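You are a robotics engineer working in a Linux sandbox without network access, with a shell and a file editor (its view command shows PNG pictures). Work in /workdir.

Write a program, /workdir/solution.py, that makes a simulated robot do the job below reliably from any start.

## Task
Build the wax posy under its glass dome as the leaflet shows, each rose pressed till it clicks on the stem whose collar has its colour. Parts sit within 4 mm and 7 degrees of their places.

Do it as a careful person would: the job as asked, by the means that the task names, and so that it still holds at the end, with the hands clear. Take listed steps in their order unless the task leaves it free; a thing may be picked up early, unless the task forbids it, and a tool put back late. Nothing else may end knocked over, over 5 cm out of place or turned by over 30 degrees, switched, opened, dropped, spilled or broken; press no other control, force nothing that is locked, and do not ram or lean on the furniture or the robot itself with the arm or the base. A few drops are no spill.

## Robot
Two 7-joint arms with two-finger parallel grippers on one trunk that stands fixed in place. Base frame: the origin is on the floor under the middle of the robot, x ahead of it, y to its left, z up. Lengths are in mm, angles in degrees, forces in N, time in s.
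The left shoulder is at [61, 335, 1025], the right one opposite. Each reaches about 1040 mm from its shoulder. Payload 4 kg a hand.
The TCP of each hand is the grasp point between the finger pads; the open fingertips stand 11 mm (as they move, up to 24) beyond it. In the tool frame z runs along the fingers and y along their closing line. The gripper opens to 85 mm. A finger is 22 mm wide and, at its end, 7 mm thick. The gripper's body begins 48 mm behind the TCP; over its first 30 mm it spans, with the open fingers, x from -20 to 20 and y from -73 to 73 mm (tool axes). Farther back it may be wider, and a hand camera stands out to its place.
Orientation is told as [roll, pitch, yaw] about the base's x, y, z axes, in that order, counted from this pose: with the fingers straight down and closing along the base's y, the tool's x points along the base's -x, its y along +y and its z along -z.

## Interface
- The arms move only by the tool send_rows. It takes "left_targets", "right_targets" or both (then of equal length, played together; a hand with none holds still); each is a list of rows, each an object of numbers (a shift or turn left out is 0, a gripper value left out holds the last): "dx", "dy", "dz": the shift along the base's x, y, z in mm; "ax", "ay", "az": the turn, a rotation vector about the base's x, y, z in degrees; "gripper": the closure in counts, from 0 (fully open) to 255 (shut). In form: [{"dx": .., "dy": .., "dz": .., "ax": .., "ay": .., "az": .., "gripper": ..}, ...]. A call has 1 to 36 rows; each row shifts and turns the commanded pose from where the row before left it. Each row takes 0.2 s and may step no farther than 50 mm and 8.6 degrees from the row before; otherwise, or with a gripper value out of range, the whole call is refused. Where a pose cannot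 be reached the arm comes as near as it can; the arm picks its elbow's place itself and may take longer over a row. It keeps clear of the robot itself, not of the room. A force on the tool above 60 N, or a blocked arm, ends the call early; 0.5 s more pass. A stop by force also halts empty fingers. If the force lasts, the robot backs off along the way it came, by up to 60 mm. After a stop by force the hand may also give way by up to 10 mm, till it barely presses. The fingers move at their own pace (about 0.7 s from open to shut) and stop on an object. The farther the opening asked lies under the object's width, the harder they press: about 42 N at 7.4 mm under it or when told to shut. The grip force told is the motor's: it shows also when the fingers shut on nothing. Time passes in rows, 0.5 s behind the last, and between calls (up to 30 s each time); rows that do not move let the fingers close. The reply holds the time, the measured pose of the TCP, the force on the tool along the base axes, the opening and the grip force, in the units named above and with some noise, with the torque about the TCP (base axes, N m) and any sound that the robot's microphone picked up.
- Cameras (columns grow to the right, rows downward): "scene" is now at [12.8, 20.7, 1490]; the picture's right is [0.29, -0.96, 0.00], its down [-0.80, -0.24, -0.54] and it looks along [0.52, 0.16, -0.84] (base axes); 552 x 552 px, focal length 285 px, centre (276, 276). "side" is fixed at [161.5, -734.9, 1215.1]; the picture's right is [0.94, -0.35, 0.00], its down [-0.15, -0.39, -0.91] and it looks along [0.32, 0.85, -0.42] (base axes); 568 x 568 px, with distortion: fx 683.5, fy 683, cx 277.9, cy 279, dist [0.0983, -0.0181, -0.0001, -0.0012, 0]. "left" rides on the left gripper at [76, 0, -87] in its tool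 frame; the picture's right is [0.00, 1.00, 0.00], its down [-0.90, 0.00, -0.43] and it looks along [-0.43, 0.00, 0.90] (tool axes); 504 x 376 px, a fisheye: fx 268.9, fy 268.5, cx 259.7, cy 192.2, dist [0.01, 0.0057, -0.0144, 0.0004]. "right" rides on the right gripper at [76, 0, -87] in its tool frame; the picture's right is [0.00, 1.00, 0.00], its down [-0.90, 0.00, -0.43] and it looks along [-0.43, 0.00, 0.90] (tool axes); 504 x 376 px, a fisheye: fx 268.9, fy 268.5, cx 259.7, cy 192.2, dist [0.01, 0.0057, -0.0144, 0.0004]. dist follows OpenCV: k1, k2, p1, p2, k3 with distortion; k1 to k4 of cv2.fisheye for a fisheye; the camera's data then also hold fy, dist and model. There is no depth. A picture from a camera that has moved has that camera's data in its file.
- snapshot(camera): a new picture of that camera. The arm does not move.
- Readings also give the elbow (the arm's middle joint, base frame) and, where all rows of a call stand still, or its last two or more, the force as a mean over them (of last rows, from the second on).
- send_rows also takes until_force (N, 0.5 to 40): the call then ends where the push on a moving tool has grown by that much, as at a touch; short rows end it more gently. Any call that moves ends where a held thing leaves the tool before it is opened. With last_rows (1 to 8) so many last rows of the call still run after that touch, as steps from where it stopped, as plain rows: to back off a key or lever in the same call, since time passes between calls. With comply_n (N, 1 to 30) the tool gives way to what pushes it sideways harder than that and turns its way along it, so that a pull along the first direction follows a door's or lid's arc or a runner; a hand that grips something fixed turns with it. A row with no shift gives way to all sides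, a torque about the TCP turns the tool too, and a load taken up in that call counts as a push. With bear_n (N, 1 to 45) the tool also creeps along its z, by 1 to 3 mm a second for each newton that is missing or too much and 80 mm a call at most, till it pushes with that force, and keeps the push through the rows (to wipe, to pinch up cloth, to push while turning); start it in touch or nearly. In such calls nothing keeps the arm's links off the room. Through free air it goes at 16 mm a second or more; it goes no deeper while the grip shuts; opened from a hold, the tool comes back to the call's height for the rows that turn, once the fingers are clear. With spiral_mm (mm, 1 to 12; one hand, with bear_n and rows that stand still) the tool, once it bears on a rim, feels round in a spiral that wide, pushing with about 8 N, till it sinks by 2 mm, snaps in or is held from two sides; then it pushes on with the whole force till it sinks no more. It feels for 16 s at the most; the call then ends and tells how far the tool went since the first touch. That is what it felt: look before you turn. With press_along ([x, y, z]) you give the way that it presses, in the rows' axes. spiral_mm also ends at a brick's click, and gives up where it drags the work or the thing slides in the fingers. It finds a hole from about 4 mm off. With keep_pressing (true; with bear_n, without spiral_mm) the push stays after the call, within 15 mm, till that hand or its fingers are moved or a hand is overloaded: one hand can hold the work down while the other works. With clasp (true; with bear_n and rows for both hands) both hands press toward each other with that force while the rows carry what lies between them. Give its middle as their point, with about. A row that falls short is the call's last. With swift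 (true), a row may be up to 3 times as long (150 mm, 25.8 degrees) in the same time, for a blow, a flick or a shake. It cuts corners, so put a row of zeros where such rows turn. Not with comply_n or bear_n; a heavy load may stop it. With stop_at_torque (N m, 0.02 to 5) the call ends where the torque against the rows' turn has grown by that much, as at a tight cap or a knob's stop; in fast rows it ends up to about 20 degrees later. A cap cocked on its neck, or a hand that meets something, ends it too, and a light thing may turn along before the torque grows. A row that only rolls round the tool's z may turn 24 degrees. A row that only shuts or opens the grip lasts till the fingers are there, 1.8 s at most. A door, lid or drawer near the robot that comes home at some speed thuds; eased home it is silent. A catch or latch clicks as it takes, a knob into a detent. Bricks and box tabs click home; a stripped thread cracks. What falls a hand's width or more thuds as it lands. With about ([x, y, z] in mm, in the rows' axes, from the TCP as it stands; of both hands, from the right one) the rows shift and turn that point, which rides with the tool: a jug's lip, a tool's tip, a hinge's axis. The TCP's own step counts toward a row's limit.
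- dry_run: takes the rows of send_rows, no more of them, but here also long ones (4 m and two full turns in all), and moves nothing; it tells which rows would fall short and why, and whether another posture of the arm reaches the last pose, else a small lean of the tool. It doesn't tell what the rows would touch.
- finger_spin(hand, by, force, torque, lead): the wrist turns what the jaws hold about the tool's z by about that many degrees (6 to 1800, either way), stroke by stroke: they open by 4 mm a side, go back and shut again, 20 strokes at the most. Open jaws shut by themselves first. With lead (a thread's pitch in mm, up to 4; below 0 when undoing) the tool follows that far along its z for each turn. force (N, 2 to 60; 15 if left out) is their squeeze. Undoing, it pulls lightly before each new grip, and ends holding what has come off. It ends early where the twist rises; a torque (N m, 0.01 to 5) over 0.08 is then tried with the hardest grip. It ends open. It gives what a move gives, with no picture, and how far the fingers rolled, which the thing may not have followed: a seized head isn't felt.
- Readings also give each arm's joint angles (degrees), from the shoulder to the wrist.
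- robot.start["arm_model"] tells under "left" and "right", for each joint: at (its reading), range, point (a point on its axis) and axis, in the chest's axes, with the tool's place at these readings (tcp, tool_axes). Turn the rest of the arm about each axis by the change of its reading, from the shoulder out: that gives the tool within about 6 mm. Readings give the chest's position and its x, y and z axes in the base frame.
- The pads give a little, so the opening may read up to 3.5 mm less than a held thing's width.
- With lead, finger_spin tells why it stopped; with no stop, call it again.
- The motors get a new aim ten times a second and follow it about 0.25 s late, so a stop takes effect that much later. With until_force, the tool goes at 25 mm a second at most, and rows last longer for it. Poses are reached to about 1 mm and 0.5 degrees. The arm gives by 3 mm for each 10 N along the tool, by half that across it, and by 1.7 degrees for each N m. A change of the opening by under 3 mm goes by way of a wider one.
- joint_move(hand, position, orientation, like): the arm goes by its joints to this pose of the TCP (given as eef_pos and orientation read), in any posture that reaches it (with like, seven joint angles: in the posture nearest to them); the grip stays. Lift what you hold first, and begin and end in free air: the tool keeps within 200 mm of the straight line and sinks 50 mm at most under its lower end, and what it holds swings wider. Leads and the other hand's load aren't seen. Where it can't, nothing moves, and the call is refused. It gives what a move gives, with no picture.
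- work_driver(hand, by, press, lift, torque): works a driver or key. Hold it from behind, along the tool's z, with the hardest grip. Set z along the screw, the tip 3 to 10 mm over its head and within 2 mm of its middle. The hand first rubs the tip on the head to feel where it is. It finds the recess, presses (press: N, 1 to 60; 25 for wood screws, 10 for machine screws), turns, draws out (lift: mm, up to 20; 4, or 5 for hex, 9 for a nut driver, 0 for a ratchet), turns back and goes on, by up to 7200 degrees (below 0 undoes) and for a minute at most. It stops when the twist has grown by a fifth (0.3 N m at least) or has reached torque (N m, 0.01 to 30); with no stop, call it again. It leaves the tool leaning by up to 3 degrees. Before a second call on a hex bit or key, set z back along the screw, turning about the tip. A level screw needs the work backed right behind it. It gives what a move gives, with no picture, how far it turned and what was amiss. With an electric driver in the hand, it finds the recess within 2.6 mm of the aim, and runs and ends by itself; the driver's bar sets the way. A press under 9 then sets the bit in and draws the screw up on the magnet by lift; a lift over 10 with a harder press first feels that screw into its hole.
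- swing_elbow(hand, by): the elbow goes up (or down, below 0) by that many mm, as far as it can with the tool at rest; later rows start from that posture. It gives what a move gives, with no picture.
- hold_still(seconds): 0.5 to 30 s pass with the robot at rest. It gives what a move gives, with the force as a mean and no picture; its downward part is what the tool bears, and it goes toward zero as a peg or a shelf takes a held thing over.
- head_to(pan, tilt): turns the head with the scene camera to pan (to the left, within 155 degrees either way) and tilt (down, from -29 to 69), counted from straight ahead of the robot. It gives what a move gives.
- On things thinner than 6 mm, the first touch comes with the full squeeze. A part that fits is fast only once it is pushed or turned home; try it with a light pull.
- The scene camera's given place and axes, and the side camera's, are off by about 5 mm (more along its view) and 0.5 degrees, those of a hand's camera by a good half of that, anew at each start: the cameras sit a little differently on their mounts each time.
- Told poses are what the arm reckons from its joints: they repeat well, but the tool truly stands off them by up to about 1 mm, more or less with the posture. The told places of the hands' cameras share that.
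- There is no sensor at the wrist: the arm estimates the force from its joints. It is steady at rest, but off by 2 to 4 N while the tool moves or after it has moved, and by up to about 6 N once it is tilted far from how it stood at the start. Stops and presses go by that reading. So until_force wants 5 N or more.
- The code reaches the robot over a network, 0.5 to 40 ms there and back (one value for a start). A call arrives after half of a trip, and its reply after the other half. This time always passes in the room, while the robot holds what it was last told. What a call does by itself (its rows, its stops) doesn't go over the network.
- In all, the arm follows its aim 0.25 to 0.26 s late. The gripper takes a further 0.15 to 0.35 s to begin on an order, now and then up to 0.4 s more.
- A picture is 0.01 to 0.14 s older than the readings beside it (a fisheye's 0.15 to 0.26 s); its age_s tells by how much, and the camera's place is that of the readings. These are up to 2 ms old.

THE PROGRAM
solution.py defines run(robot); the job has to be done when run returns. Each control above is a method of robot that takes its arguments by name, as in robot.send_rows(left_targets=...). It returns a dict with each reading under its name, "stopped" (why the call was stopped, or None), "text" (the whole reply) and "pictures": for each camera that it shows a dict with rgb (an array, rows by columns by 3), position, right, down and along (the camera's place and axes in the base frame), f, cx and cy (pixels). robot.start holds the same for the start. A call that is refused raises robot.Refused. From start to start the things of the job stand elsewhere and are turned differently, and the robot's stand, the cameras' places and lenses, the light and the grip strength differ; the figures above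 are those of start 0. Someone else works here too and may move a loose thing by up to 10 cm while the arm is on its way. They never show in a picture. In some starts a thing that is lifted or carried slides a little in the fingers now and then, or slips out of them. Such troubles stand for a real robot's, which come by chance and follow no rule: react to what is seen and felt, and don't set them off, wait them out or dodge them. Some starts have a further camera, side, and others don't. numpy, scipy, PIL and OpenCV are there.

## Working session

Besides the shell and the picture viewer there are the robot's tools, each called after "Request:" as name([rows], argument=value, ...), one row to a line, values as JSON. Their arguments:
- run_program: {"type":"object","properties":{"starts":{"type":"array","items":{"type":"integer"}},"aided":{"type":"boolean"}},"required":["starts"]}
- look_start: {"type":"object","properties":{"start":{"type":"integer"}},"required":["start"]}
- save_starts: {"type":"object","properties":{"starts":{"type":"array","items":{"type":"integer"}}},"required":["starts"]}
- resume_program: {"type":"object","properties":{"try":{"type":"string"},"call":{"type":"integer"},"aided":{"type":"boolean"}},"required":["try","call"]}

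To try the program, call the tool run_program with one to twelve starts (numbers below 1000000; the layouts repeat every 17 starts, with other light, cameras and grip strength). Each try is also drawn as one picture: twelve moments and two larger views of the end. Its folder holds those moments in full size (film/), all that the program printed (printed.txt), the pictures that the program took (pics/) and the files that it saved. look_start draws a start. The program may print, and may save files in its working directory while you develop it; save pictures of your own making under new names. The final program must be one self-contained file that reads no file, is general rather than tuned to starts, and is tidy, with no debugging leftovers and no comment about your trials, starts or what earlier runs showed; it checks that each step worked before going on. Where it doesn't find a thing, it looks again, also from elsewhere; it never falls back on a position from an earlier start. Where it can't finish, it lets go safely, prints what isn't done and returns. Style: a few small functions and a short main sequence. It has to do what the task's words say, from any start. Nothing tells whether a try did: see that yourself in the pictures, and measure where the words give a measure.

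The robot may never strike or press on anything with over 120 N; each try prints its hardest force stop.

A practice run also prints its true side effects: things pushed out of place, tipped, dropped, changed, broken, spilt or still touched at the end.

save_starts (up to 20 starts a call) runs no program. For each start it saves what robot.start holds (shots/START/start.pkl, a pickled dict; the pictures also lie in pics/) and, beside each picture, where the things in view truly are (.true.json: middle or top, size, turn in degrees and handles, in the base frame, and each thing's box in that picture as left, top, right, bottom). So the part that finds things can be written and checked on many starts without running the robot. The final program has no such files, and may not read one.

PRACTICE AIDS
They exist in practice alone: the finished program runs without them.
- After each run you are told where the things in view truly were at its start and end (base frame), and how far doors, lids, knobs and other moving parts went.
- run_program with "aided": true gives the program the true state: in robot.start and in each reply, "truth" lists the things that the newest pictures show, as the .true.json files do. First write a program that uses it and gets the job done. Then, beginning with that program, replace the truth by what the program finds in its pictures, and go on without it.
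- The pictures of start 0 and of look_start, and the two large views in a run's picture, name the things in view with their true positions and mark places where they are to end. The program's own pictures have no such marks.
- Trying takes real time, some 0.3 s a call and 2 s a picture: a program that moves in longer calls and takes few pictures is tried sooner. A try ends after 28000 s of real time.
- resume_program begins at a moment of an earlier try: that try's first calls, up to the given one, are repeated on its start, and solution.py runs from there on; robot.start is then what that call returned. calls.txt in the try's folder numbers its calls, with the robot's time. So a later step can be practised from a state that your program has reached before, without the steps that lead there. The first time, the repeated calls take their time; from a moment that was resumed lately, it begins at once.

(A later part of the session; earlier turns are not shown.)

```bash
cd /workdir && wc -l src/*.py dev/hook.py && cat src/10_geometry.py src/15_shapes.py
```

```text
   90 src/10_geometry.py
   95 src/15_shapes.py
  201 src/20_vision.py
  118 src/30_arm.py
  226 src/40_scene.py
   98 src/45_map.py
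  201 src/50_plan.py
  342 src/60_job.py
   88 dev/hook.py
 1459 total
"""Builds the wax posy: holder, leaves, stems, roses and dome, in the leaflet's order.

Lengths are in mm, angles in degrees, poses are 4x4 matrices in the base frame.
"""
from collections import namedtuple
from functools import cache, cached_property
from heapq import merge
from itertools import islice, product
from operator import itemgetter

import cv2
import numpy as np
from scipy.spatial.transform import Rotation
from scipy.stats import siegelslopes

# ---------------------------------------------------------------- the kit, as the leaflet shows it

# For each colour: the stem's length and the heading of its socket seen from above (None is the middle one).
STEMS = {'yellow': (42, 240), 'red': (55, 120), 'pink': (68, 0), 'white': (97, None)}
SLOTS = (60, 180, 300)
SOCKET_CIRCLE, SLOT_CIRCLE = 29.1, 32.1
WAX = {'yellow': 'yellow', 'red': 'rosy', 'pink': 'rosy', 'white': 'white'}

# ---------------------------------------------------------------- geometry

UP = np.array([0., 0., 1.])
FINGERS_DOWN = np.diag([-1., 1., -1.])


def rot(x=0., y=0., z=0.):
    return cv2.Rodrigues(np.radians([x, y, z]))[0]


def rotvec(R):
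    return Rotation.from_matrix(R).as_rotvec(degrees=True)


def pose(R=np.eye(3), p=(0, 0, 0)):
    T = np.eye(4)
    T[:3, :3], T[:3, 3] = R, p
    return T


def inverse(T):
    return pose(T[:3, :3].T, -T[:3, :3].T @ T[:3, 3])


def moved(T, shift):
    return pose(T[:3, :3], T[:3, 3] + shift)


def apply(T, points):
    return np.asarray(points, float) @ T[:3, :3].T + T[:3, 3]


def unit(v):
    return v / (np.linalg.norm(v, axis=-1, keepdims=True) + 1e-12)


def angle(a, b):
    return np.degrees(np.arccos(np.clip(unit(a) @ unit(b), -1, 1)))


def heading(v):
    return np.degrees(np.arctan2(v[1], v[0]))


def toward(degrees):
    return np.array([np.cos(np.radians(degrees)), np.sin(np.radians(degrees)), 0.])


def wrap(degrees, period=360):
    return (degrees + period / 2) % period - period / 2


def swing(a, b):
    """The shortest rotation that takes direction a to direction b."""
    axis = np.cross(a, b)
    return rot(*(unit(axis) if np.linalg.norm(axis) > 1e-9 else np.array([1., 0, 0])) * angle(a, b))


def hand_turn(yaw, pitch=0.):
    """Orientation of a hand; a positive pitch leans it away from its camera."""
    return rot(z=yaw) @ rot(y=pitch) @ FINGERS_DOWN


def best_first(matches):
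    return sorted(matches, key=lambda match: -match[0])


# ---------------------------------------------------------------- shapes
# A shape is a list of convex pieces. A part's origin is the middle of its foot and z is its upright axis.

Piece = namedtuple('Piece', 'colour corners rough', defaults=[1])


def box(x, y, z):
    return np.array([(a, b, c) for a in x for b in y for c in z], float)


def lathe(*profile, count=48):
    """Points on circles given as (radius, height)."""
    circle = np.array([toward(a) for a in np.linspace(0, 360, count, endpoint=False)])
    return np.vstack([radius * circle + z * UP for radius, z in profile])


def mirrored(points, axis):
    return points * (1 - 2 * np.eye(3)[axis])


def fingertip(opening):
    return np.sqrt(57.5 ** 2 - (opening / 2 - 5.6) ** 2) - 33


def finger_boxes(opening):
    """Lower and upper corners, in the tool's frame, of boxes that hold the fingers, their links and the palm."""
    y, z = opening / 2, fingertip(opening)
    one = np.array([[(-11, y, z - 38), (11, y + 7, z)], [(-8, y + 7, z - 38), (8, y + 14, z - 6)],
                    [(-19.5, y + 2, z - 66), (19.5, y + 32, z - 33)],
                    [(-19.5, min(y, 12), -100), (19.5, 60 + 0.15 * opening, z - 50)]])
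    return np.vstack([one, np.sort(mirrored(one, 1), axis=1), [[(-20, -38, -100), (20, 38, -46)]]])


PAD_EDGE = np.array([(11, 0, z) for z in np.linspace(-37.7, -10, 6)] + [(0, 0, 0)]
                    + [(5.6, 0, -5.4) + 5.4 * toward(a)[[0, 2, 1]] for a in range(0, 91, 15)])
PAD_FACE = np.vstack([PAD_EDGE, mirrored(PAD_EDGE, 0)])


def pad_shape(view):
    """The dark rubber and the light edge of both finger pads."""
    at = np.array([0, view.opening / 2 + 0.15, fingertip(view.opening)])
    one = [Piece('rubber', np.vstack([PAD_FACE, PAD_FACE + [0, 1.35, 0]]) + at),
           Piece('steel', box([11], [1.35, 6.6], [-37.7, -18]) + at)]
    return one + [Piece(piece.colour, mirrored(piece.corners, 1)) for piece in one]


def holder_shape(seated):
    shape = [Piece('green', lathe((46, 5 * seated), (46, 5), count=72)),
             Piece('green', lathe((8, 5), (8, 32), count=24)), Piece('hole', lathe((2.6, 29.9), count=24))]
    for turn in (0, 120, 240):
        socket, slot = SOCKET_CIRCLE * toward(turn), pose(rot(z=turn + 60), SLOT_CIRCLE * toward(turn + 60))
        shape += [Piece('green', lathe((6.3, 5), (6.3, 19.2), count=24) + socket),
                  Piece('hole', lathe((2.6, 17.9), count=24) + socket),
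                  Piece('green', apply(slot, box([-5.9, 5.9], [-9.5, 9.5], [5, 16.7]))),
                  Piece('hole', apply(slot, box([-3.5, 3.5], [-7.4, 7.4], [17])))]
    return shape


def leaf_shape():
    """The blade bends toward +y."""
    edge = np.array([(8.4, -0.6, 22), (10.1, -0.3, 26), (11.5, 1.1, 30), (11.8, 2.9, 34), (10.9, 5.2, 38),
                     (8.7, 7.9, 41.5), (5.5, 11.2, 44.5), (0, 14.9, 47.4)])
    rib = edge * [0, 1, 1] - edge[:, :1] * [0, 0.25, 0]
    return [Piece('green', box([-6, 6], [-2.1, 2.1], [0, 13])),
            Piece('green', box([-7.6, 7.6], [-2.7, 2.7], [12.7, 22.3])),
            Piece('green', np.vstack([edge, mirrored(edge, 0), rib]))]


def stem_shape(colour, length, sunk=0):
    shape = [Piece('shaft', lathe((1.8, 0), (2.4, 1), (2.4, length - 17), count=16)),
             Piece(WAX[colour], lathe((2.4, -18.8), (4.9, -14.8), (4.9, -8), count=24) + length * UP),
             Piece('shaft', lathe((2.4, length - 8), (2.4, length - 1), (1.8, length), count=16))]
    return shape + [Piece('cover', lathe((7, 0), (7, sunk), count=16))] * (sunk > 0)


def rose_shape(colour):
    return [Piece('green', lathe((5.8, 0), (7.7, 10), count=24)),
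            Piece(WAX[colour], lathe((7.7, 10), (15, 15), (17.9, 20), (19.3, 25), (17.6, 29), (9, 33.5)), 3)]


def rest_shape(width, length, upright, places):
    return [Piece('wood', box([-width / 2, width / 2], [-length / 2, length / 2], [7, 10])),
            *(Piece('cover', upright + [x, y, 0]) for x, y in places)]


REST_SHAPES = [rest_shape(109, 109, lathe((2, 18), count=6), [(x, y) for x in (-35, 35) for y in (-35, 35)]),
               rest_shape(38, 159, lathe((6.3, 24), count=12), [(0, y) for y in (-60, -20, 20, 60)]),
               rest_shape(38, 139, box([-6, 6], [-9.5, 9.5], [21]), [(0, y) for y in (-48, 0, 48)])]
BASE_SHAPE = [Piece('walnut', lathe((71.7, 2.2), (71.7, 9), (63.5, 18), (52, 27), count=96))]
DOME_SHAPE = [Piece('yellow', lathe((10.7, 171), (10.7, 181.5), (8.5, 183.5), count=24)),
              Piece('yellow', lathe((11.9, 159), (6, 162), count=24)),
              Piece('gilt', lathe((58.7, 1), (58.7, 6), count=72)), Piece('within gilt', lathe((54.5, 3.5), count=72)),
              Piece('glass', lathe((58, 0), (58, 125), (45, 148), (20, 160), count=36))]
```

```bash
cd /workdir && cat src/20_vision.py src/30_arm.py
```

```text
# ---------------------------------------------------------------- pictures

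# Lower and upper limits of hue, saturation and brightness, from log ratios to the table's colour.
COLOURS = {
    'table': ((-180, 0, -0.9), (180, 0.1, 0.5)),
    'white': ((-75, 0.11, -0.6), (-20, 0.36, 1)),
    'green': ((-150, 0.2, -2.4), (-88, 3, 1)),
    'shaft': ((-150, 0.25, -2.4), (-68, 3, 0.1)),
    'leaf': ((-130, 0.52, -0.8), (-95, 3, 1)),
    'yellow': ((-87, 0.68, -1.6), (-61, 4, 1)),
    'wood': ((-64, 0.38, -0.6), (-46, 0.8, 1)),
    'walnut': ((-50, 0.26, -2.2), (-20, 1.2, -0.2)),
    'pink': ((-14, 0.3, -2), (25, 0.9, 1)),
    'red': ((-15, 0.85, -3), (15, 4, 0)),
    'rosy': ((-17, 0.3, -3), (25, 4, 1)),
    'cover': ((0, 9, 0), (0, 9, 0)),
}
# Edges that are told by how red, green and blue change from the inside to the outside.
CONTRASTS = {'hole': (.6, .6, .6), 'rubber': (.6, .6, .6), 'steel': (-.6, -.6, -.6), 'shaft': (.8, .2, .5),
             'gilt': (-.5, -.5, 1), 'within gilt': (.5, .5, -1)}


def table_colour(rgb):
    """The table is the bluest bright surface in view."""
    bright = rgb[rgb[..., 1] > 60]
    blueness = bright[:, 2] / (bright[:, 0] + 1)
    return np.median(bright[blueness > np.percentile(blueness, 90)], axis=0)


class View:
    """A picture of a hand's camera, with the hand's pose and a mask for each colour."""

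    def __init__(self, arm, picture):
        self.arm, self.hand, self.opening = arm, arm.pose, arm.opening
        axes = Rotation.from_matrix(np.c_[picture['right'], picture['down'], picture['along']]).as_matrix()
        self.told = inverse(self.hand) @ pose(axes, picture['position'])
        self.focal = np.array([picture['f'], picture['fy']])
        self.centre = np.array([picture['cx'], picture['cy']])
        self.bend = np.r_[picture['dist'][::-1], 1]
        self.rgb = picture['rgb'].astype(np.float32)
        smooth = cv2.GaussianBlur(self.rgb, (0, 0), 0.8) + 4
        if arm.table_colour is None:
            arm.table_colour = table_colour(smooth)
        log = np.log(smooth / arm.table_colour).astype(np.float32)
        red, blue = log[..., 0] - log[..., 1], log[..., 2] - log[..., 1]
        tones = np.dstack([np.degrees(np.arctan2(blue, red)), np.hypot(red, blue), log[..., 1]])
        self.masks = {name: cv2.inRange(tones, *np.float64(limits)) // 255 for name, limits in COLOURS.items()}
        height, width = self.rgb.shape[:2]
        coarse = np.dstack(np.meshgrid(np.arange(2, width, 4), np.arange(2, height, 4)))
        self.free = cv2.resize(np.uint8(self.sees(self.eye[:3, 3] + 500 * self.rays(coarse))), (width, height))

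    @property
    def eye(self):
        return self.hand @ self.arm.mount @ self.told

    def pixels(self, points):
        local = apply(inverse(self.eye), points)
        side = np.linalg.norm(local[..., :2], axis=-1, keepdims=True) + 1e-9
        off = np.arctan2(side, local[..., 2:])
        return self.centre + self.focal * local[..., :2] / side * off * np.polyval(self.bend, np.minimum(off, 1.3) ** 2)

    def rays(self, pixels):
        flat = (np.asarray(pixels, float) - self.centre) / self.focal
        off = bent = np.linalg.norm(flat, axis=-1, keepdims=True) + 1e-9
        for _ in range(4):
            off = bent / np.polyval(self.bend, off ** 2)
        return np.concatenate([flat / bent * np.sin(off), np.cos(off)], -1) @ self.eye[:3, :3].T

    def at_height(self, pixels, z):
        rays = self.rays(pixels)
        return self.eye[:3, 3] + rays * (z - self.eye[2, 3]) / np.minimum(rays[..., 2:], -1e-3)

    def sees(self, points):
        """Which points lie in the picture and not behind the gripper."""
        pixels = self.pixels(points)
        free = (pixels > 4).all(-1) & (pixels < np.array(self.rgb.shape[1::-1]) - 5).all(-1)
        free &= np.linalg.norm((pixels - self.centre) / self.focal, axis=-1) < 1
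        start = (self.arm.mount @ self.told)[:3, 3]
        way = apply(inverse(self.hand), points) - start + 1e-9
        for low, high in finger_boxes(self.opening):
            a, b = (low - start) / way, (high - start) / way
            enters = np.minimum(a, b).max(-1)
            free &= (enters > np.maximum(a, b).min(-1)) | (enters > 0.985)
        return free

    def sample(self, image, pixels):
        flat = pixels.reshape(-1, pixels.shape[-2], 2).astype(np.float32)
        values = cv2.remap(np.float32(image), flat, None, cv2.INTER_LINEAR, borderMode=cv2.BORDER_REPLICATE)
        return values.reshape(pixels.shape[:-1] + image.shape[2:])


# ---------------------------------------------------------------- fitting shapes to pictures

def outline(view, shape, T):
    """For each piece of a shape, the points on its outline that are in sight, and their normals in the picture."""
    hulls = []
    for piece in shape:
        pixels = view.pixels(apply(T, piece.corners))
        order = cv2.convexHull(pixels.astype(np.float32), returnPoints=False)[:, 0]
        order = np.r_[order, order[0]]
        sides = np.diff(pixels[order], axis=0)
        hulls.append((piece, piece.corners[order], pixels[order], sides, unit(sides[:, ::-1] * [1, -1])))
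    eye = apply(inverse(T), view.eye[:3, 3])
    for piece, corners, _, sides, normals in hulls:
        ends = np.r_[0, np.cumsum(np.linalg.norm(sides, axis=1))]
        steps = np.arange(0, ends[-1], max(1.5, ends[-1] / 160))[1:]
        points = np.stack([np.interp(steps, ends, corners[:, k]) for k in range(3)], -1)
        normals = normals[np.searchsorted(ends, steps) - 1]
        outside = view.pixels(apply(T, points)) + 1.2 * normals
        keep = view.sees(apply(T, points)) | (piece.colour in ('rubber', 'steel'))
        for other, _, pixels, _, faces in hulls:
            if other is not piece and other.colour in COLOURS and piece.colour in COLOURS:
                before = np.linalg.norm(points - eye, axis=1) < np.linalg.norm(other.corners.mean(0) - eye) - 3
                beside = (outside @ faces.T - (pixels[:-1] * faces).sum(1)).max(1) > 0
                keep &= beside | before & (other.colour != piece.colour)
        if keep.any() and piece.colour not in ('cover', 'glass'):
            yield piece, points[keep], normals[keep]


def find_edges(view, colour, pixels, normals, reach):
    """How far out along each normal the picture shows the edge, and how clearly."""
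    steps = np.arange(-reach - 3, reach + 3.1, 0.5)
    lines = pixels[:, None] + steps[:, None] * normals[:, None]
    profile = view.sample(view.rgb, lines)
    change = (profile[:, 2:] + profile[:, 1:-1] - profile[:, :-2] - np.roll(profile, 1, 1)[:, :-2])[:, 1:]
    change, steps = change[:, 2:-2], steps[4:-3] - 0.25
    if colour in CONTRASTS:
        slope, gate = np.maximum(0, change @ CONTRASTS[colour]), 1
    else:
        inside = view.sample(view.masks[colour], lines)
        slope = np.linalg.norm(change, axis=2)
        gate = (inside[:, :-7] + inside[:, 1:-6]) * (2 - inside[:, 6:-1] - inside[:, 7:]) / 4
    strength = gate * slope / (slope + 25)
    peaks = (slope >= np.roll(slope, 1, 1)) & (slope > np.roll(slope, -1, 1))
    score = strength * peaks * np.exp(-0.5 * (steps / reach) ** 2)
    rows, best = np.arange(len(pixels)), score[:, 1:-1].argmax(1) + 1
    before, top, after = (slope[rows, best + k] for k in (-1, 0, 1))
    offset = steps[best] + 0.25 * np.clip((after - before) / (2 * top - before - after + 1e-6), -1, 1)
    return offset, np.where(score[rows, best] > 0.12, strength[rows, best], 0)


def fit(shape, guess, views, spread, axes=None, reach=8, in_hand=False):
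    """The pose near the guess at which a shape's outline lies on the edges in the pictures.

    The spread tells how far the guess may be off along and about the given axes, or else its own. With in_hand,
    poses count from the tool. Returns the pose and the share of the outline that was found.
    """
    def nudged(change):
        return axes @ pose(rot(*change[3:]), change[:3]) @ local

    axes = guess if axes is None else axes
    local, change, spread = inverse(axes) @ guess, np.zeros(6), np.asarray(spread, float) + 1e-4
    for reach in (reach, reach, (reach + 2) / 2, 3, 2, 2):
        T, slopes, offsets, weights = nudged(change), [np.zeros((0, 6))], [[]], [[]]
        for view in views:
            frame = view.hand if in_hand else np.eye(4)
            for piece, points, normals in outline(view, shape(view) if callable(shape) else shape, frame @ T):
                pixels = view.pixels(apply(frame @ T, points))
                offset, weight = find_edges(view, piece.colour, pixels, normals, round(reach) + piece.rough - 1)
                shifted = view.pixels([apply(frame @ nudged(change + d), points) for d in 0.01 * np.eye(6)])
                slopes.append(100 * ((shifted - pixels) * normals).sum(-1).T / piece.rough)
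                offsets.append(offset / piece.rough)
                weights.append(weight)
        slopes, offsets, weights = map(np.concatenate, (slopes, offsets, weights))
        step = np.zeros(6)
        for tolerance in np.geomspace(reach, max(0.5, reach / 5), 6):
            trust = weights / (1 + ((offsets - slopes @ step) / tolerance) ** 2) ** 2
            step = np.linalg.solve(slopes.T * trust @ slopes + np.diag(spread ** -2),
                                   slopes.T @ (trust * offsets) - change / spread ** 2)
        change += step
    found = (weights > 0) & (abs(offsets - slopes @ step) < 1)
    return nudged(change), found.sum() / max(len(found), 20)


def overlap(shape, T, views):
    """How well a shape, painted into the pictures, matches their colours: from 0 to 1."""
    pieces = [(piece.colour, apply(T, piece.corners)) for piece in shape if piece.colour in COLOURS]
    colours, scores = sorted({colour for colour, _ in pieces} - {'cover'}) + ['cover'], []
    for view in views:
        pieces.sort(key=lambda piece: -np.linalg.norm(piece[1].mean(0) - view.eye[:3, 3]))
        hulls = [cv2.convexHull(view.pixels(corners).round().astype(np.int32)) for _, corners in pieces]
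        painted = np.zeros(view.rgb.shape[:2], np.uint8)
        for (colour, _), hull in zip(pieces, hulls):
            cv2.fillConvexPoly(painted, hull, colours.index(colour) + 1)
        x, y, w, h = cv2.boundingRect(np.vstack(hulls))
        window = np.s_[max(y - 6, 0):max(y + h + 6, 0), max(x - 6, 0):max(x + w + 6, 0)]
        painted, free = painted[window], view.free[window] > 0
        if painted[free].any():
            near = (cv2.dilate(painted, np.ones((11, 11))) > 0) & free & (painted != len(colours))
            wanted = np.array([painted[near] == i for i in range(1, len(colours))])
            shown = np.array([view.masks[colour][window][near] > 0 for colour in colours[:-1]])
            scores.append((wanted & shown).any(0).sum() / max(1, (wanted | shown).any(0).sum()))
    return np.mean(scores) if scores else 0.


def calibrate(arm, views):
    """Corrects the camera's told place on the hand by where it sees the finger pads."""
    guesses = [pose(p=shift) for shift in ((0, 0, 0), (3, 0, 3), (-3, 0, -3), (0, 3, 0), (0, -3, 0))]
    fits = [fit(pad_shape, guess, views[:2], [3, 3, 3, .3, .3, .3], in_hand=True) for guess in guesses]
    arm.mount = inverse(max(fits, key=lambda found: found[1])[0]) @ arm.mount
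    arm.mount = inverse(fit(pad_shape, np.eye(4), views, [1, 1, 1, .3, .3, .3], reach=3, in_hand=True)[0]) @ arm.mount
# ---------------------------------------------------------------- arms

class Mishap(Exception):
    """A step did not go as planned."""


class Arm:
    """One arm. A hand's course is [x, y, z, yaw, lean x, lean y], with the yaw unwrapped as the wrist turns."""

    def __init__(self, robot, side):
        self.robot, self.side = robot, side
        self.sign = 1 if side == 'left' else -1
        self.shoulder = np.array([61., 335. * self.sign, 1025.])
        self.parking = pose(hand_turn(90 * self.sign), [390, 510 * self.sign, 1000])
        self.mount, self.table_colour = np.eye(4), None
        self.part, self.hold, self.held_at, self.heard = None, None, 0, ''
        self.read(robot.start)

    def read(self, reply):
        turn = Rotation.from_euler('xyz', reply[self.side + '_orientation'], degrees=True).as_matrix()
        self.pose = pose(turn @ FINGERS_DOWN, reply[self.side + '_eef_pos'])
        self.opening = reply[self.side + '_opening']
        self.joints, self.elbow = reply[self.side + '_joint angles'], reply[self.side + '_elbow']
        self.heard += str(reply.get('heard', ''))

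    def span(self, T):
        """From the shoulder to the wrist."""
        return T[:3, 3] - 310 * T[:3, 2] - self.shoulder

    def top_elbow(self, T):
        way, length = unit(self.span(T)), np.linalg.norm(self.span(T))
        along = (421 ** 2 - 314 ** 2 + length ** 2) / (2 * length)
        return self.shoulder + along * way + np.sqrt(max(0, 421 ** 2 - along ** 2)) * unit(UP - way[2] * way)

    def strain(self, T):
        """How near a pose brings the arm to its limits, or to flipping its wrist or shoulder; over 1 is too near."""
        span, upper_arm = self.span(T), self.top_elbow(T) - self.shoulder
        roll = self.course(T)[3] - heading(span) - 180 * self.sign
        least_bend = angle(span, T[:3, 2]) - angle(span, span - upper_arm)
        return max(abs(np.linalg.norm(span) - 495) / 222, abs(roll) / 165, angle(span - upper_arm, T[:3, 2]) / 116,
                   1.2 - least_bend / 60, 1.2 - upper_arm[:2] @ unit(span[:2]) / 200)

    def course(self, T, near=None):
        lean = swing(UP, -T[:3, 2])
        yaw = heading((lean.T @ T[:3, :3] @ FINGERS_DOWN)[:, 0])
        near = heading(self.span(T)) + 180 * self.sign if near is None else near
        return np.r_[T[:3, 3], near + wrap(yaw - near), rotvec(lean)[:2]]

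    def path(self, start, targets, step, turn, least=1):
        """Poses on straight lines through the targets, turning the way that the wrist allows."""
        roll = self.joints[6] / 2 if start is self.pose else 0
        here, poses = self.course(start, heading(self.span(start)) + (180 - roll) * self.sign), []
        for target in targets:
            there = self.course(target, here[3] if abs(wrap(self.course(target)[3] - here[3])) < 10 else None)
            count = np.ceil(max(least, np.linalg.norm((there - here)[:3]) / step, np.linalg.norm((there - here)[3:]) / turn))
            poses += [pose(rot(*c[4:]) @ rot(z=c[3]) @ FINGERS_DOWN, c[:3]) for c in np.linspace(here, there, int(count) + 1)[1:]]
            here = there
        return poses

    def rows(self, poses):
        changes = [np.r_[b[:3, 3] - a[:3, 3], rotvec(b[:3, :3] @ a[:3, :3].T)] for a, b in zip([self.pose] + poses, poses)]
        return [dict(zip(('dx', 'dy', 'dz', 'ax', 'ay', 'az'), map(float, change))) for change in changes]

    def reaches(self, targets):
        try:
            reply = self.robot.dry_run(**{self.side + '_targets': self.rows(self.path(self.pose, targets, 300, 40))})
        except self.robot.Refused:
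            return False
        return 'every row is in reach' in reply['text']

    def send(self, rows):
        for i in range(0, len(rows), 36):
            reply = self.robot.send_rows(**{self.side + '_targets': rows[i:i + 36]})
            self.read(reply)
            if reply['stopped']:
                raise Mishap(f'the {self.side} arm was stopped: {reply["stopped"]}')
            if self.part and self.opening < max(2, self.held_at - 5):
                raise Mishap(f'the {self.part.name} is no longer held')

    def touch(self, target):
        """Goes gently to a pose close by, unless something is in the way; returns how far it stays from it."""
        rows = self.rows(self.path(self.pose, [target], 15, 3))
        self.read(self.robot.send_rows(**{self.side + '_targets': rows}, until_force=12))
        return np.linalg.norm((self.pose - target)[:3, 3])

    def go(self, *targets, step=40):
        for target in targets:
            self.send(self.rows(self.path(self.pose, [target], step, step / 5)))
            if np.linalg.norm(self.pose[:3, 3] - target[:3, 3]) > 9 or np.linalg.norm(rotvec(self.pose[:3, :3].T @ target[:3, :3])) > 4:
                raise Mishap(f'the {self.side} arm fell short')

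    def grip(self, opening):
        self.send([{'gripper': float(np.clip(255 * (1 - opening / 85), 0, 255))}])

    def rise(self, height):
        self.send(self.rows(self.path(self.pose, [moved(self.pose, max(0, height) * UP)], 20, 5)))

    def unwind(self):
        """If the wrist or the shoulder has flipped over, goes by the joints to the parking place."""
        _, shoulder, upper_arm, _, forearm, wrist, _ = self.joints
        if min(shoulder + 5, wrist, 120 - abs(upper_arm), 140 - abs(forearm)) < 0:
            self.rise(1010 - self.pose[2, 3])
            try:
                self.read(self.robot.joint_move(hand=self.side, position=list(self.parking[:3, 3]),
                                                orientation=[0, 0, 90 * self.sign], like=[-28, 14, 0, 101, 0, 65, 118]))
            except self.robot.Refused:
                print(f'The {self.side} arm goes on in an awkward posture.')

    def raise_elbow(self):
        sag = self.top_elbow(self.pose)[2] - self.elbow[2]
        if sag > 40:
            self.read(self.robot.swing_elbow(hand=self.side, by=float(sag)))

    def look(self):
        self.send([{}] * 2)
        return View(self, self.robot.snapshot(camera=self.side)['pictures'][self.side])
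```

```bash
cd /workdir && cat src/40_scene.py src/45_map.py
```

```text
# ---------------------------------------------------------------- the parts, and finding them

class Part:
    """A piece of the kit. It is found by the patch of its colour that lies round its mark, and held at its grip."""
    rests = [(0, 0)]                # tilts in which it comes to rest, each with the height of what it rests on
    turns = [0]                     # headings to try while it stands upright
    odd_rests = []                  # further ways of lying, to try when it is looked at closely
    spins = range(0, 360, 15)       # turns about its axis that change nothing
    leans = (20, 28, 12, 36, 44)    # angles of the hand to its axis, the best first
    pinches = (0,)                  # how far along its axis from the grip it may also be pinched
    bite = 6                        # how far from the fingertips it is held
    depth, leeway = 9, 9            # how far it goes into its seat, and by what angle it may seem to be off there
    press, give = 0, 1.7            # how far past its seat the hand may aim, and how far it may then lag
    least, sure = 0.6, 0.84         # the scores from which it counts as found, and as needing no closer look
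    hovers = (90, 45)               # heights over its seat from which to measure first the hold and then the seat
    slack = (2.5, .7, 2.5, 1.5, 4, 2)   # how far it may shift and turn in the fingers, in the tool's axes

    def __init__(self, name, shape, colour, mark, radius, grip=None, width=None):
        self.name, self.shape, self.colour, self.radius, self.width = name, shape, colour, radius, width
        self.mark, self.grip = np.array(mark, float), np.array(grip or mark, float)
        self.corners = np.vstack([piece.corners for piece in shape if piece.colour != 'cover'])
        self.held_shape = self.seated_shape = shape
        self.pose, self.support, self.done, self.doubtful = None, None, False, False
        self.score, self.failures = 0, []

    def placed(self, R, spot, floor):
        """The pose in which the part, turned by R, touches a floor of that height with its mark over the spot."""
        return pose(R, np.r_[spot[:2] - (R @ self.mark)[:2], floor - (self.corners @ R[2]).min()])

    def resting(self, tilt, turn, spot, floor):
        return self.placed(rot(z=turn) @ rot(x=-tilt), spot, floor)

    @cached_property
    def lyings(self):
        return [(tilt, pose(rot(x=-tilt) @ rot(z=spin))) for tilt, floor in self.rests if not floor for spin in self.spins]

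    def seats(self):
        return [seat @ pose(rot(z=spin)) for seat in self.places() for spin in self.spins]

    def is_seated(self):
        return any(np.linalg.norm(apply(self.pose - seat, self.mark)) < 5
                   and np.linalg.norm(rotvec((inverse(seat) @ self.pose)[:3, :3])) < self.leeway for seat in self.seats())

    def refresh(self, views):
        """Measures the part anew where it stands; tells whether it is still there."""
        T, share = fit(self.seated_shape, self.pose, views, self.play)
        if share > 0.3:
            self.pose = T
        return share > 0.3


class Base(Part):
    play = (4, 4, 2, 0.1, 0.1, 0)

    def __init__(self):
        super().__init__('base', BASE_SHAPE, 'walnut', (0, 0, 18), 68)


class Holder(Part):
    turns, spins, leans = range(0, 120, 20), (0, 120, 240), (0, 12, 20, -12, 28)
    odd_rests, hovers, leeway = [(0, 10), (0, 27)], (60, 35), 5
    play = (4, 4, 2, 0.3, 0.3, 3)

    def __init__(self, base):
        super().__init__('holder', holder_shape(False), 'green', (0, 0, 8), 46, (0, 0, 27), 16)
        self.support, self.seated_shape = base, holder_shape(True)

    def places(self):
        return [pose(p=self.support.pose[:3, 3] + 18 * UP)]

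    def place(self, circle, direction):
        """The floor of the socket that lies in this direction from the middle."""
        turn = wrap(heading(self.pose[:3, 0]), 120) + direction
        return pose(rot(z=turn - 90), self.pose[:3, 3] + circle * toward(turn) + 6 * UP)


class Leaf(Part):
    rests = [(73, 0), (73, 10), (-115, 0), (-115, 10)]
    odd_rests = list(product((55, 73, 90, -80, -110), (2, 8, 14, 22, 32)))
    turns, spins, leans, depth = range(0, 360, 20), (0,), (28, 36, 20, 44, 14, 56), 11
    pinches, play = (0, -8, -17, 5, -26), (1, 1, 1.5, 4, 3, 4)

    def __init__(self, holder, leaves):
        super().__init__('leaf', leaf_shape(), 'leaf', (0, 3, 33), 10, (0, 3, 34), 22.8)
        self.support, self.leaves = holder, leaves

    def places(self):
        slots = [self.support.place(SLOT_CIRCLE, direction) for direction in SLOTS]
        filled = [leaf.pose[:3, 3] for leaf in self.leaves if leaf.done]
        return [slot for slot in slots if all(np.linalg.norm(slot[:3, 3] - foot) > 20 for foot in filled)]


class Stem(Part):
    rests = [(0, 10), (87, 0), (87, 10)]
    odd_rests = list(product((50, 70, 90, 110), (2, 10, 22, 32)))
    least, sure, pinches = 0.38, 0.5, (0, -11, -20)
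    slack, play = (.8, .7, 2.5, 1.5, 4, 2), (0.7, 0.7, 1, 3, 3, 0)

    def __init__(self, holder, colour):
        self.length, self.direction = STEMS[colour]
        super().__init__(colour + ' stem', stem_shape(colour, self.length, 12), WAX[colour], (0, 0, self.length - 12),
                         4.5, width=9.6)
        self.depth = 26 if self.direction is None else 13
        self.support, self.hovers = holder, (min(150, 2.2 * self.length), self.depth + 30)
        self.held_shape, self.seated_shape = stem_shape(colour, self.length), stem_shape(colour, self.length, self.depth)

    def places(self):
        return [self.support.place(0, 0) if self.direction is None else self.support.place(SOCKET_CIRCLE, self.direction)]

    def refresh(self, views):
        holder_seen = self.support.refresh(views)
        self.pose = pose(self.pose[:3, :3], self.places()[0][:3, 3])
        return super().refresh(views) or holder_seen


class Rose(Part):
    rests = [(0, 0), (0, 10), (60, 0), (60, 10)]
    odd_rests = list(product((30, 60, 100, 180), (0, 12, 22, 32)))
    bite, depth, hovers, press, give = 10, 8, (60, 36), 9, 6
    play = (2, 2, 1.5, 2, 2, 0)

    def __init__(self, stem, colour):
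        super().__init__(colour + ' rose', rose_shape(colour), colour, (0, 0, 23), 18, (0, 0, 25), 38)
        self.support = stem

    def places(self):
        return [pose(p=apply(self.support.pose, self.support.length * UP) - self.depth * UP)]


class Dome(Part):
    leans, bite, hovers = (0, 12, 20, -12, 28), 11, (150, 22)
    play = (3, 3, 3, 1, 1, 0)

    def __init__(self, base):
        super().__init__('dome', DOME_SHAPE, 'yellow', (0, 0, 174), 11, (0, 0, 176), 22)
        self.support = base

    def places(self):
        return [pose(p=self.support.pose[:3, 3] + 17.5 * UP)]


def presence(part, T, views):
    """How much of the patch round a part's mark shows its colour."""
    mark, shares = apply(T, part.mark), []
    for view in views:
        size = part.radius * view.focal[0] / np.linalg.norm(mark - view.eye[:3, 3])
        pixels = view.pixels(mark) + size * lathe((0.5, 0), (0.85, 0), count=16)[:, :2]
        shares += list(view.sample(view.masks[part.colour], pixels)[view.sample(view.free, pixels) > 0.9])
    return np.mean(shares) if shares else 0.


def patches(part, views, heights, allowed):
    """Places, the likeliest first, at which all views show a patch of the part's colour and size."""
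    spots = []
    for view in views:
        mask = cv2.morphologyEx(view.masks[part.colour], cv2.MORPH_CLOSE, np.ones((3, 3)))
        depth = cv2.GaussianBlur(cv2.distanceTransform(mask, cv2.DIST_L2, 5), (0, 0), 1.5)
        peaks = np.argwhere((depth == cv2.dilate(depth, np.ones((7, 7)))) & (depth * view.free > 0.07 * part.radius))
        spots += [view.at_height(peaks[:, ::-1], z) for z in heights]
    spots = np.vstack(spots)
    spots, best = spots[allowed(spots)][:30000], []
    if not len(spots):
        return best
    votes, voters = 0, 0.5
    for view in views:
        pixels = view.pixels(spots)
        size = part.radius * view.focal[0] / np.linalg.norm(spots - view.eye[:3, 3], axis=1)
        inner, outer = (view.sample(view.masks[part.colour], pixels[:, None] + size[:, None, None] * ring[:, :2]).mean(1)
                        for ring in (lathe((0.3, 0), (0.7, 0), count=8), lathe((1.6, 0), count=16)))
        free = view.sample(view.free, pixels)
        votes, voters = votes + free * (inner - outer), voters + free
    score = votes / voters
    while score.max() > min(0.35, 0.017 * part.radius) and len(best) < 10:
        best.append(spots[score.argmax()])
        score[np.linalg.norm((spots - best[-1])[:, :2], axis=1) < max(part.radius, 12)] = 0
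    return best


Match = namedtuple('Match', 'score pose usual')


def settle(part, guess, views, usual=True):
    """Fits a part that lies about: at the height and tilt of the guess or, unless it lies as usual, in any way."""
    mark, upright = apply(guess, part.mark), guess[2, 2] > 0.99
    turn = 0 if upright and len(part.turns) == 1 else 10
    reach = min(12, 2600 / min(np.linalg.norm(view.eye[:3, 3] - mark) for view in views))
    spread = [4, 4, 0, 0, 0, turn] if usual else [4, 4, 3, 6, 6, turn]
    T, share = fit(part.shape, guess, views, spread, pose(p=mark), reach)
    floating = max(0, abs(apply(T, part.mark)[2] - mark[2]) - 5)
    return Match(0.6 * overlap(part.shape, T, views) + 0.4 * share + 0.03 * usual + 0.03 * upright - 0.03 * floating, T, usual)


def telling(views, spot):
    """Up to four views that show the spot from close by and from different sides."""
    ways = {view: view.eye[:3, 3] - spot for view in views if view.sees(spot[None])[0]}
    chosen = sorted(ways, key=lambda view: np.linalg.norm(ways[view]))[:1]
    while len(chosen) < min(4, len(ways)):
        chosen.append(max(ways, key=lambda view: min(angle(ways[view], ways[other]) for other in chosen)
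                          / np.linalg.norm(ways[view]) ** 3))
    return chosen


def recognise(part, views, table, allowed, rests):
    """What may be the part in these views, lying in one of these ways or nearly so; the best match first."""
    heights = [apply(part.resting(tilt, 0, UP, table + floor), part.mark)[2] for tilt, floor in rests]
    found = []
    for spot in patches(part, views, heights, allowed):
        near, guesses = telling(views, spot), []
        for (tilt, floor), height in zip(rests, heights):
            if abs(height - spot[2]) < 13 and near:
                centre = near[0].at_height(near[0].pixels(spot), height)
                turns = range(0, 360, 20) if tilt else part.turns
                poses = [part.resting(tilt, turn, centre, table + floor) for turn in turns]
                scores = np.array([overlap(part.shape, T, near) for T in poses])
                peaks = (scores >= np.roll(scores, 1)) & (scores >= np.roll(scores, -1)) | (tilt == 0)
                guesses += [Match(scores[i], poses[i], (tilt, floor) in part.rests) for i in np.flatnonzero(peaks)]
        guesses = best_first(guesses)[:max(6, len(rests) // 2)]
        if guesses and guesses[0].score > max([0.1] + [0.45 * match.score for match in found]):
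            matches = best_first(settle(part, guess.pose, near) for guess in guesses if guess.usual)
            matches += [settle(part, match.pose, near) for match in matches[:1]]
            if not matches or matches[-1].score < 0.85:
                matches += [settle(part, guess.pose, near, False) for guess in guesses]
            found += best_first(matches)[:1]
    return best_first(found)


# ---------------------------------------------------------------- the table and what stands on it

CELL = 2
GRID = np.dstack(np.meshgrid(np.arange(100., 1000, CELL), np.arange(-600., 800, CELL), [0.], indexing='ij'))[..., :3]


def disc(radius):
    return cv2.getStructuringElement(cv2.MORPH_ELLIPSE, (2 * round(radius / CELL) + 1,) * 2)


def opened(mask, radius):
    return cv2.morphologyEx(np.uint8(mask), cv2.MORPH_OPEN, disc(radius))


def cells(points):
    index = np.clip(np.round((points[..., :2] - GRID[0, 0, :2]) / CELL), 0, np.array(GRID.shape[:2]) - 1).astype(int)
    return index[..., 0], index[..., 1]


def blobs(mask):
    """The connected areas of a mask, the largest first."""
    _, labels, stats, _ = cv2.connectedComponentsWithStats(np.uint8(mask))
    return [labels == i for i in 1 + np.argsort(-stats[1:, cv2.CC_STAT_AREA])]


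def from_above(views, colour, z):
    """For each cell of the grid, how many views show that colour there at that height, and how many see it."""
    shown, seen = 0, 0
    for view in views:
        pixels = view.pixels(GRID + z * UP)
        free = view.sample(view.free, pixels) > 0.9
        shown, seen = shown + free * view.sample(view.masks[colour], pixels), seen + free
    return shown, seen


def emboss(relief, shape, T):
    """Raises a map of heights to the top of a shape."""
    layer = np.zeros_like(relief)
    slices = []
    for piece in shape:
        corners = apply(T, piece.corners)
        slices += [(level, corners[corners[:, 2] > level - 1]) for level in np.unique(np.ceil(corners[:, 2]))]
    for level, corners in best_first(slices)[::-1]:
        cv2.fillConvexPoly(layer, cv2.convexHull(np.int32(np.c_[cells(corners)[::-1]])), float(level))
    np.maximum(relief, layer, out=relief)


def find_rest(blob, views, height):
    """Shape and pose of the wooden rest that best explains an area of the map."""
    corners = cv2.boxPoints(cv2.minAreaRect(np.float32(GRID[blob, :2])))
    short, long = sorted((corners[1] - corners[0], corners[2] - corners[1]), key=np.linalg.norm)
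    guess = pose(rot(z=heading(long) + 90), [*corners.mean(0), height])
    near = sorted(views, key=lambda view: np.linalg.norm(view.eye[:3, 3] - guess[:3, 3]))[:4]
    fits = [(shape, *fit(shape[:1], guess @ pose(p=[0, slide, 0]), near, [4, 8, 1, 0, 0, 3]))
            for shape in (REST_SHAPES[:1] if np.linalg.norm(short) > 70 else REST_SHAPES[1:]) for slide in (-12, 0, 12)]
    return best_first((share + overlap(shape[:1], T, near), shape, T) for shape, T, share in fits)[0][1:]


def find_leaflet(blob):
    """For each cell, how far it lies behind the foot of the leaflet whose shadow in the map is the blob."""
    columns = np.flatnonzero(blob.any(0))
    y, front = GRID[0, columns, 1], GRID[blob[:, columns].argmax(0), 0, 0]
    slope, start = siegelslopes(front, y)
    behind = GRID[..., 0] - start - slope * GRID[..., 1] + 2
    ends = GRID[blob & (abs(behind - 60) < 30), 1]
    return np.where(abs(GRID[..., 1] - (ends.min() + ends.max()) / 2) < np.ptp(ends) / 2 + 4, behind, -1)


class Table:
    """Maps of what stays put: the table's top, the rests, the leaflet, the wall and other people's things."""

    def __init__(self, views, base):
        self.height = base[2, 3]
        self.bare = blobs(opened(from_above(views, 'table', self.height)[0] > 0.9, 4))[0]
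        top = cv2.fillConvexPoly(np.zeros_like(self.bare, np.uint8), cv2.convexHull(cv2.findNonZero(np.uint8(self.bare))), 1)
        shown, seen = from_above(views, 'wood', self.height + 9)
        wood = cv2.morphologyEx(opened((shown > 0.45 * seen + 0.5) * top, 3), cv2.MORPH_CLOSE, np.ones((1, 21)))
        self.taken = (top > 0) & ~self.bare & (wood == 0) & (np.linalg.norm((GRID - base[:3, 3])[..., :2], axis=2) > 80)
        behind = find_leaflet(blobs(opened(self.taken, 25))[0])
        self.taken &= behind < 0
        self.top = (cv2.dilate(top, disc(14)) > 0) & (behind < 10)
        self.relief = np.float32(self.height + np.clip(behind / np.tan(np.radians(21)), 0, 300))
        self.relief[GRID[..., 0] > GRID[top > 0, 0].max() - 4] = 2000
        for blob in blobs(wood):
            if blob.sum() * CELL ** 2 > 2500:
                emboss(self.relief, *find_rest(blob, views, self.height))

    def holds(self, points):
        return self.top[cells(points)]

    def add_strangers(self, parts):
        """Whatever large thing is no part of the kit is given a wide berth."""
        for part in parts:
            if part.pose is not None:
                self.taken &= np.linalg.norm((GRID - part.pose[:3, 3])[..., :2], axis=2) > 50 + np.ptp(part.corners[:, 0]) / 2
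        self.relief = np.maximum(self.relief, opened(self.taken, 16) * np.float32(self.height + 140))
```

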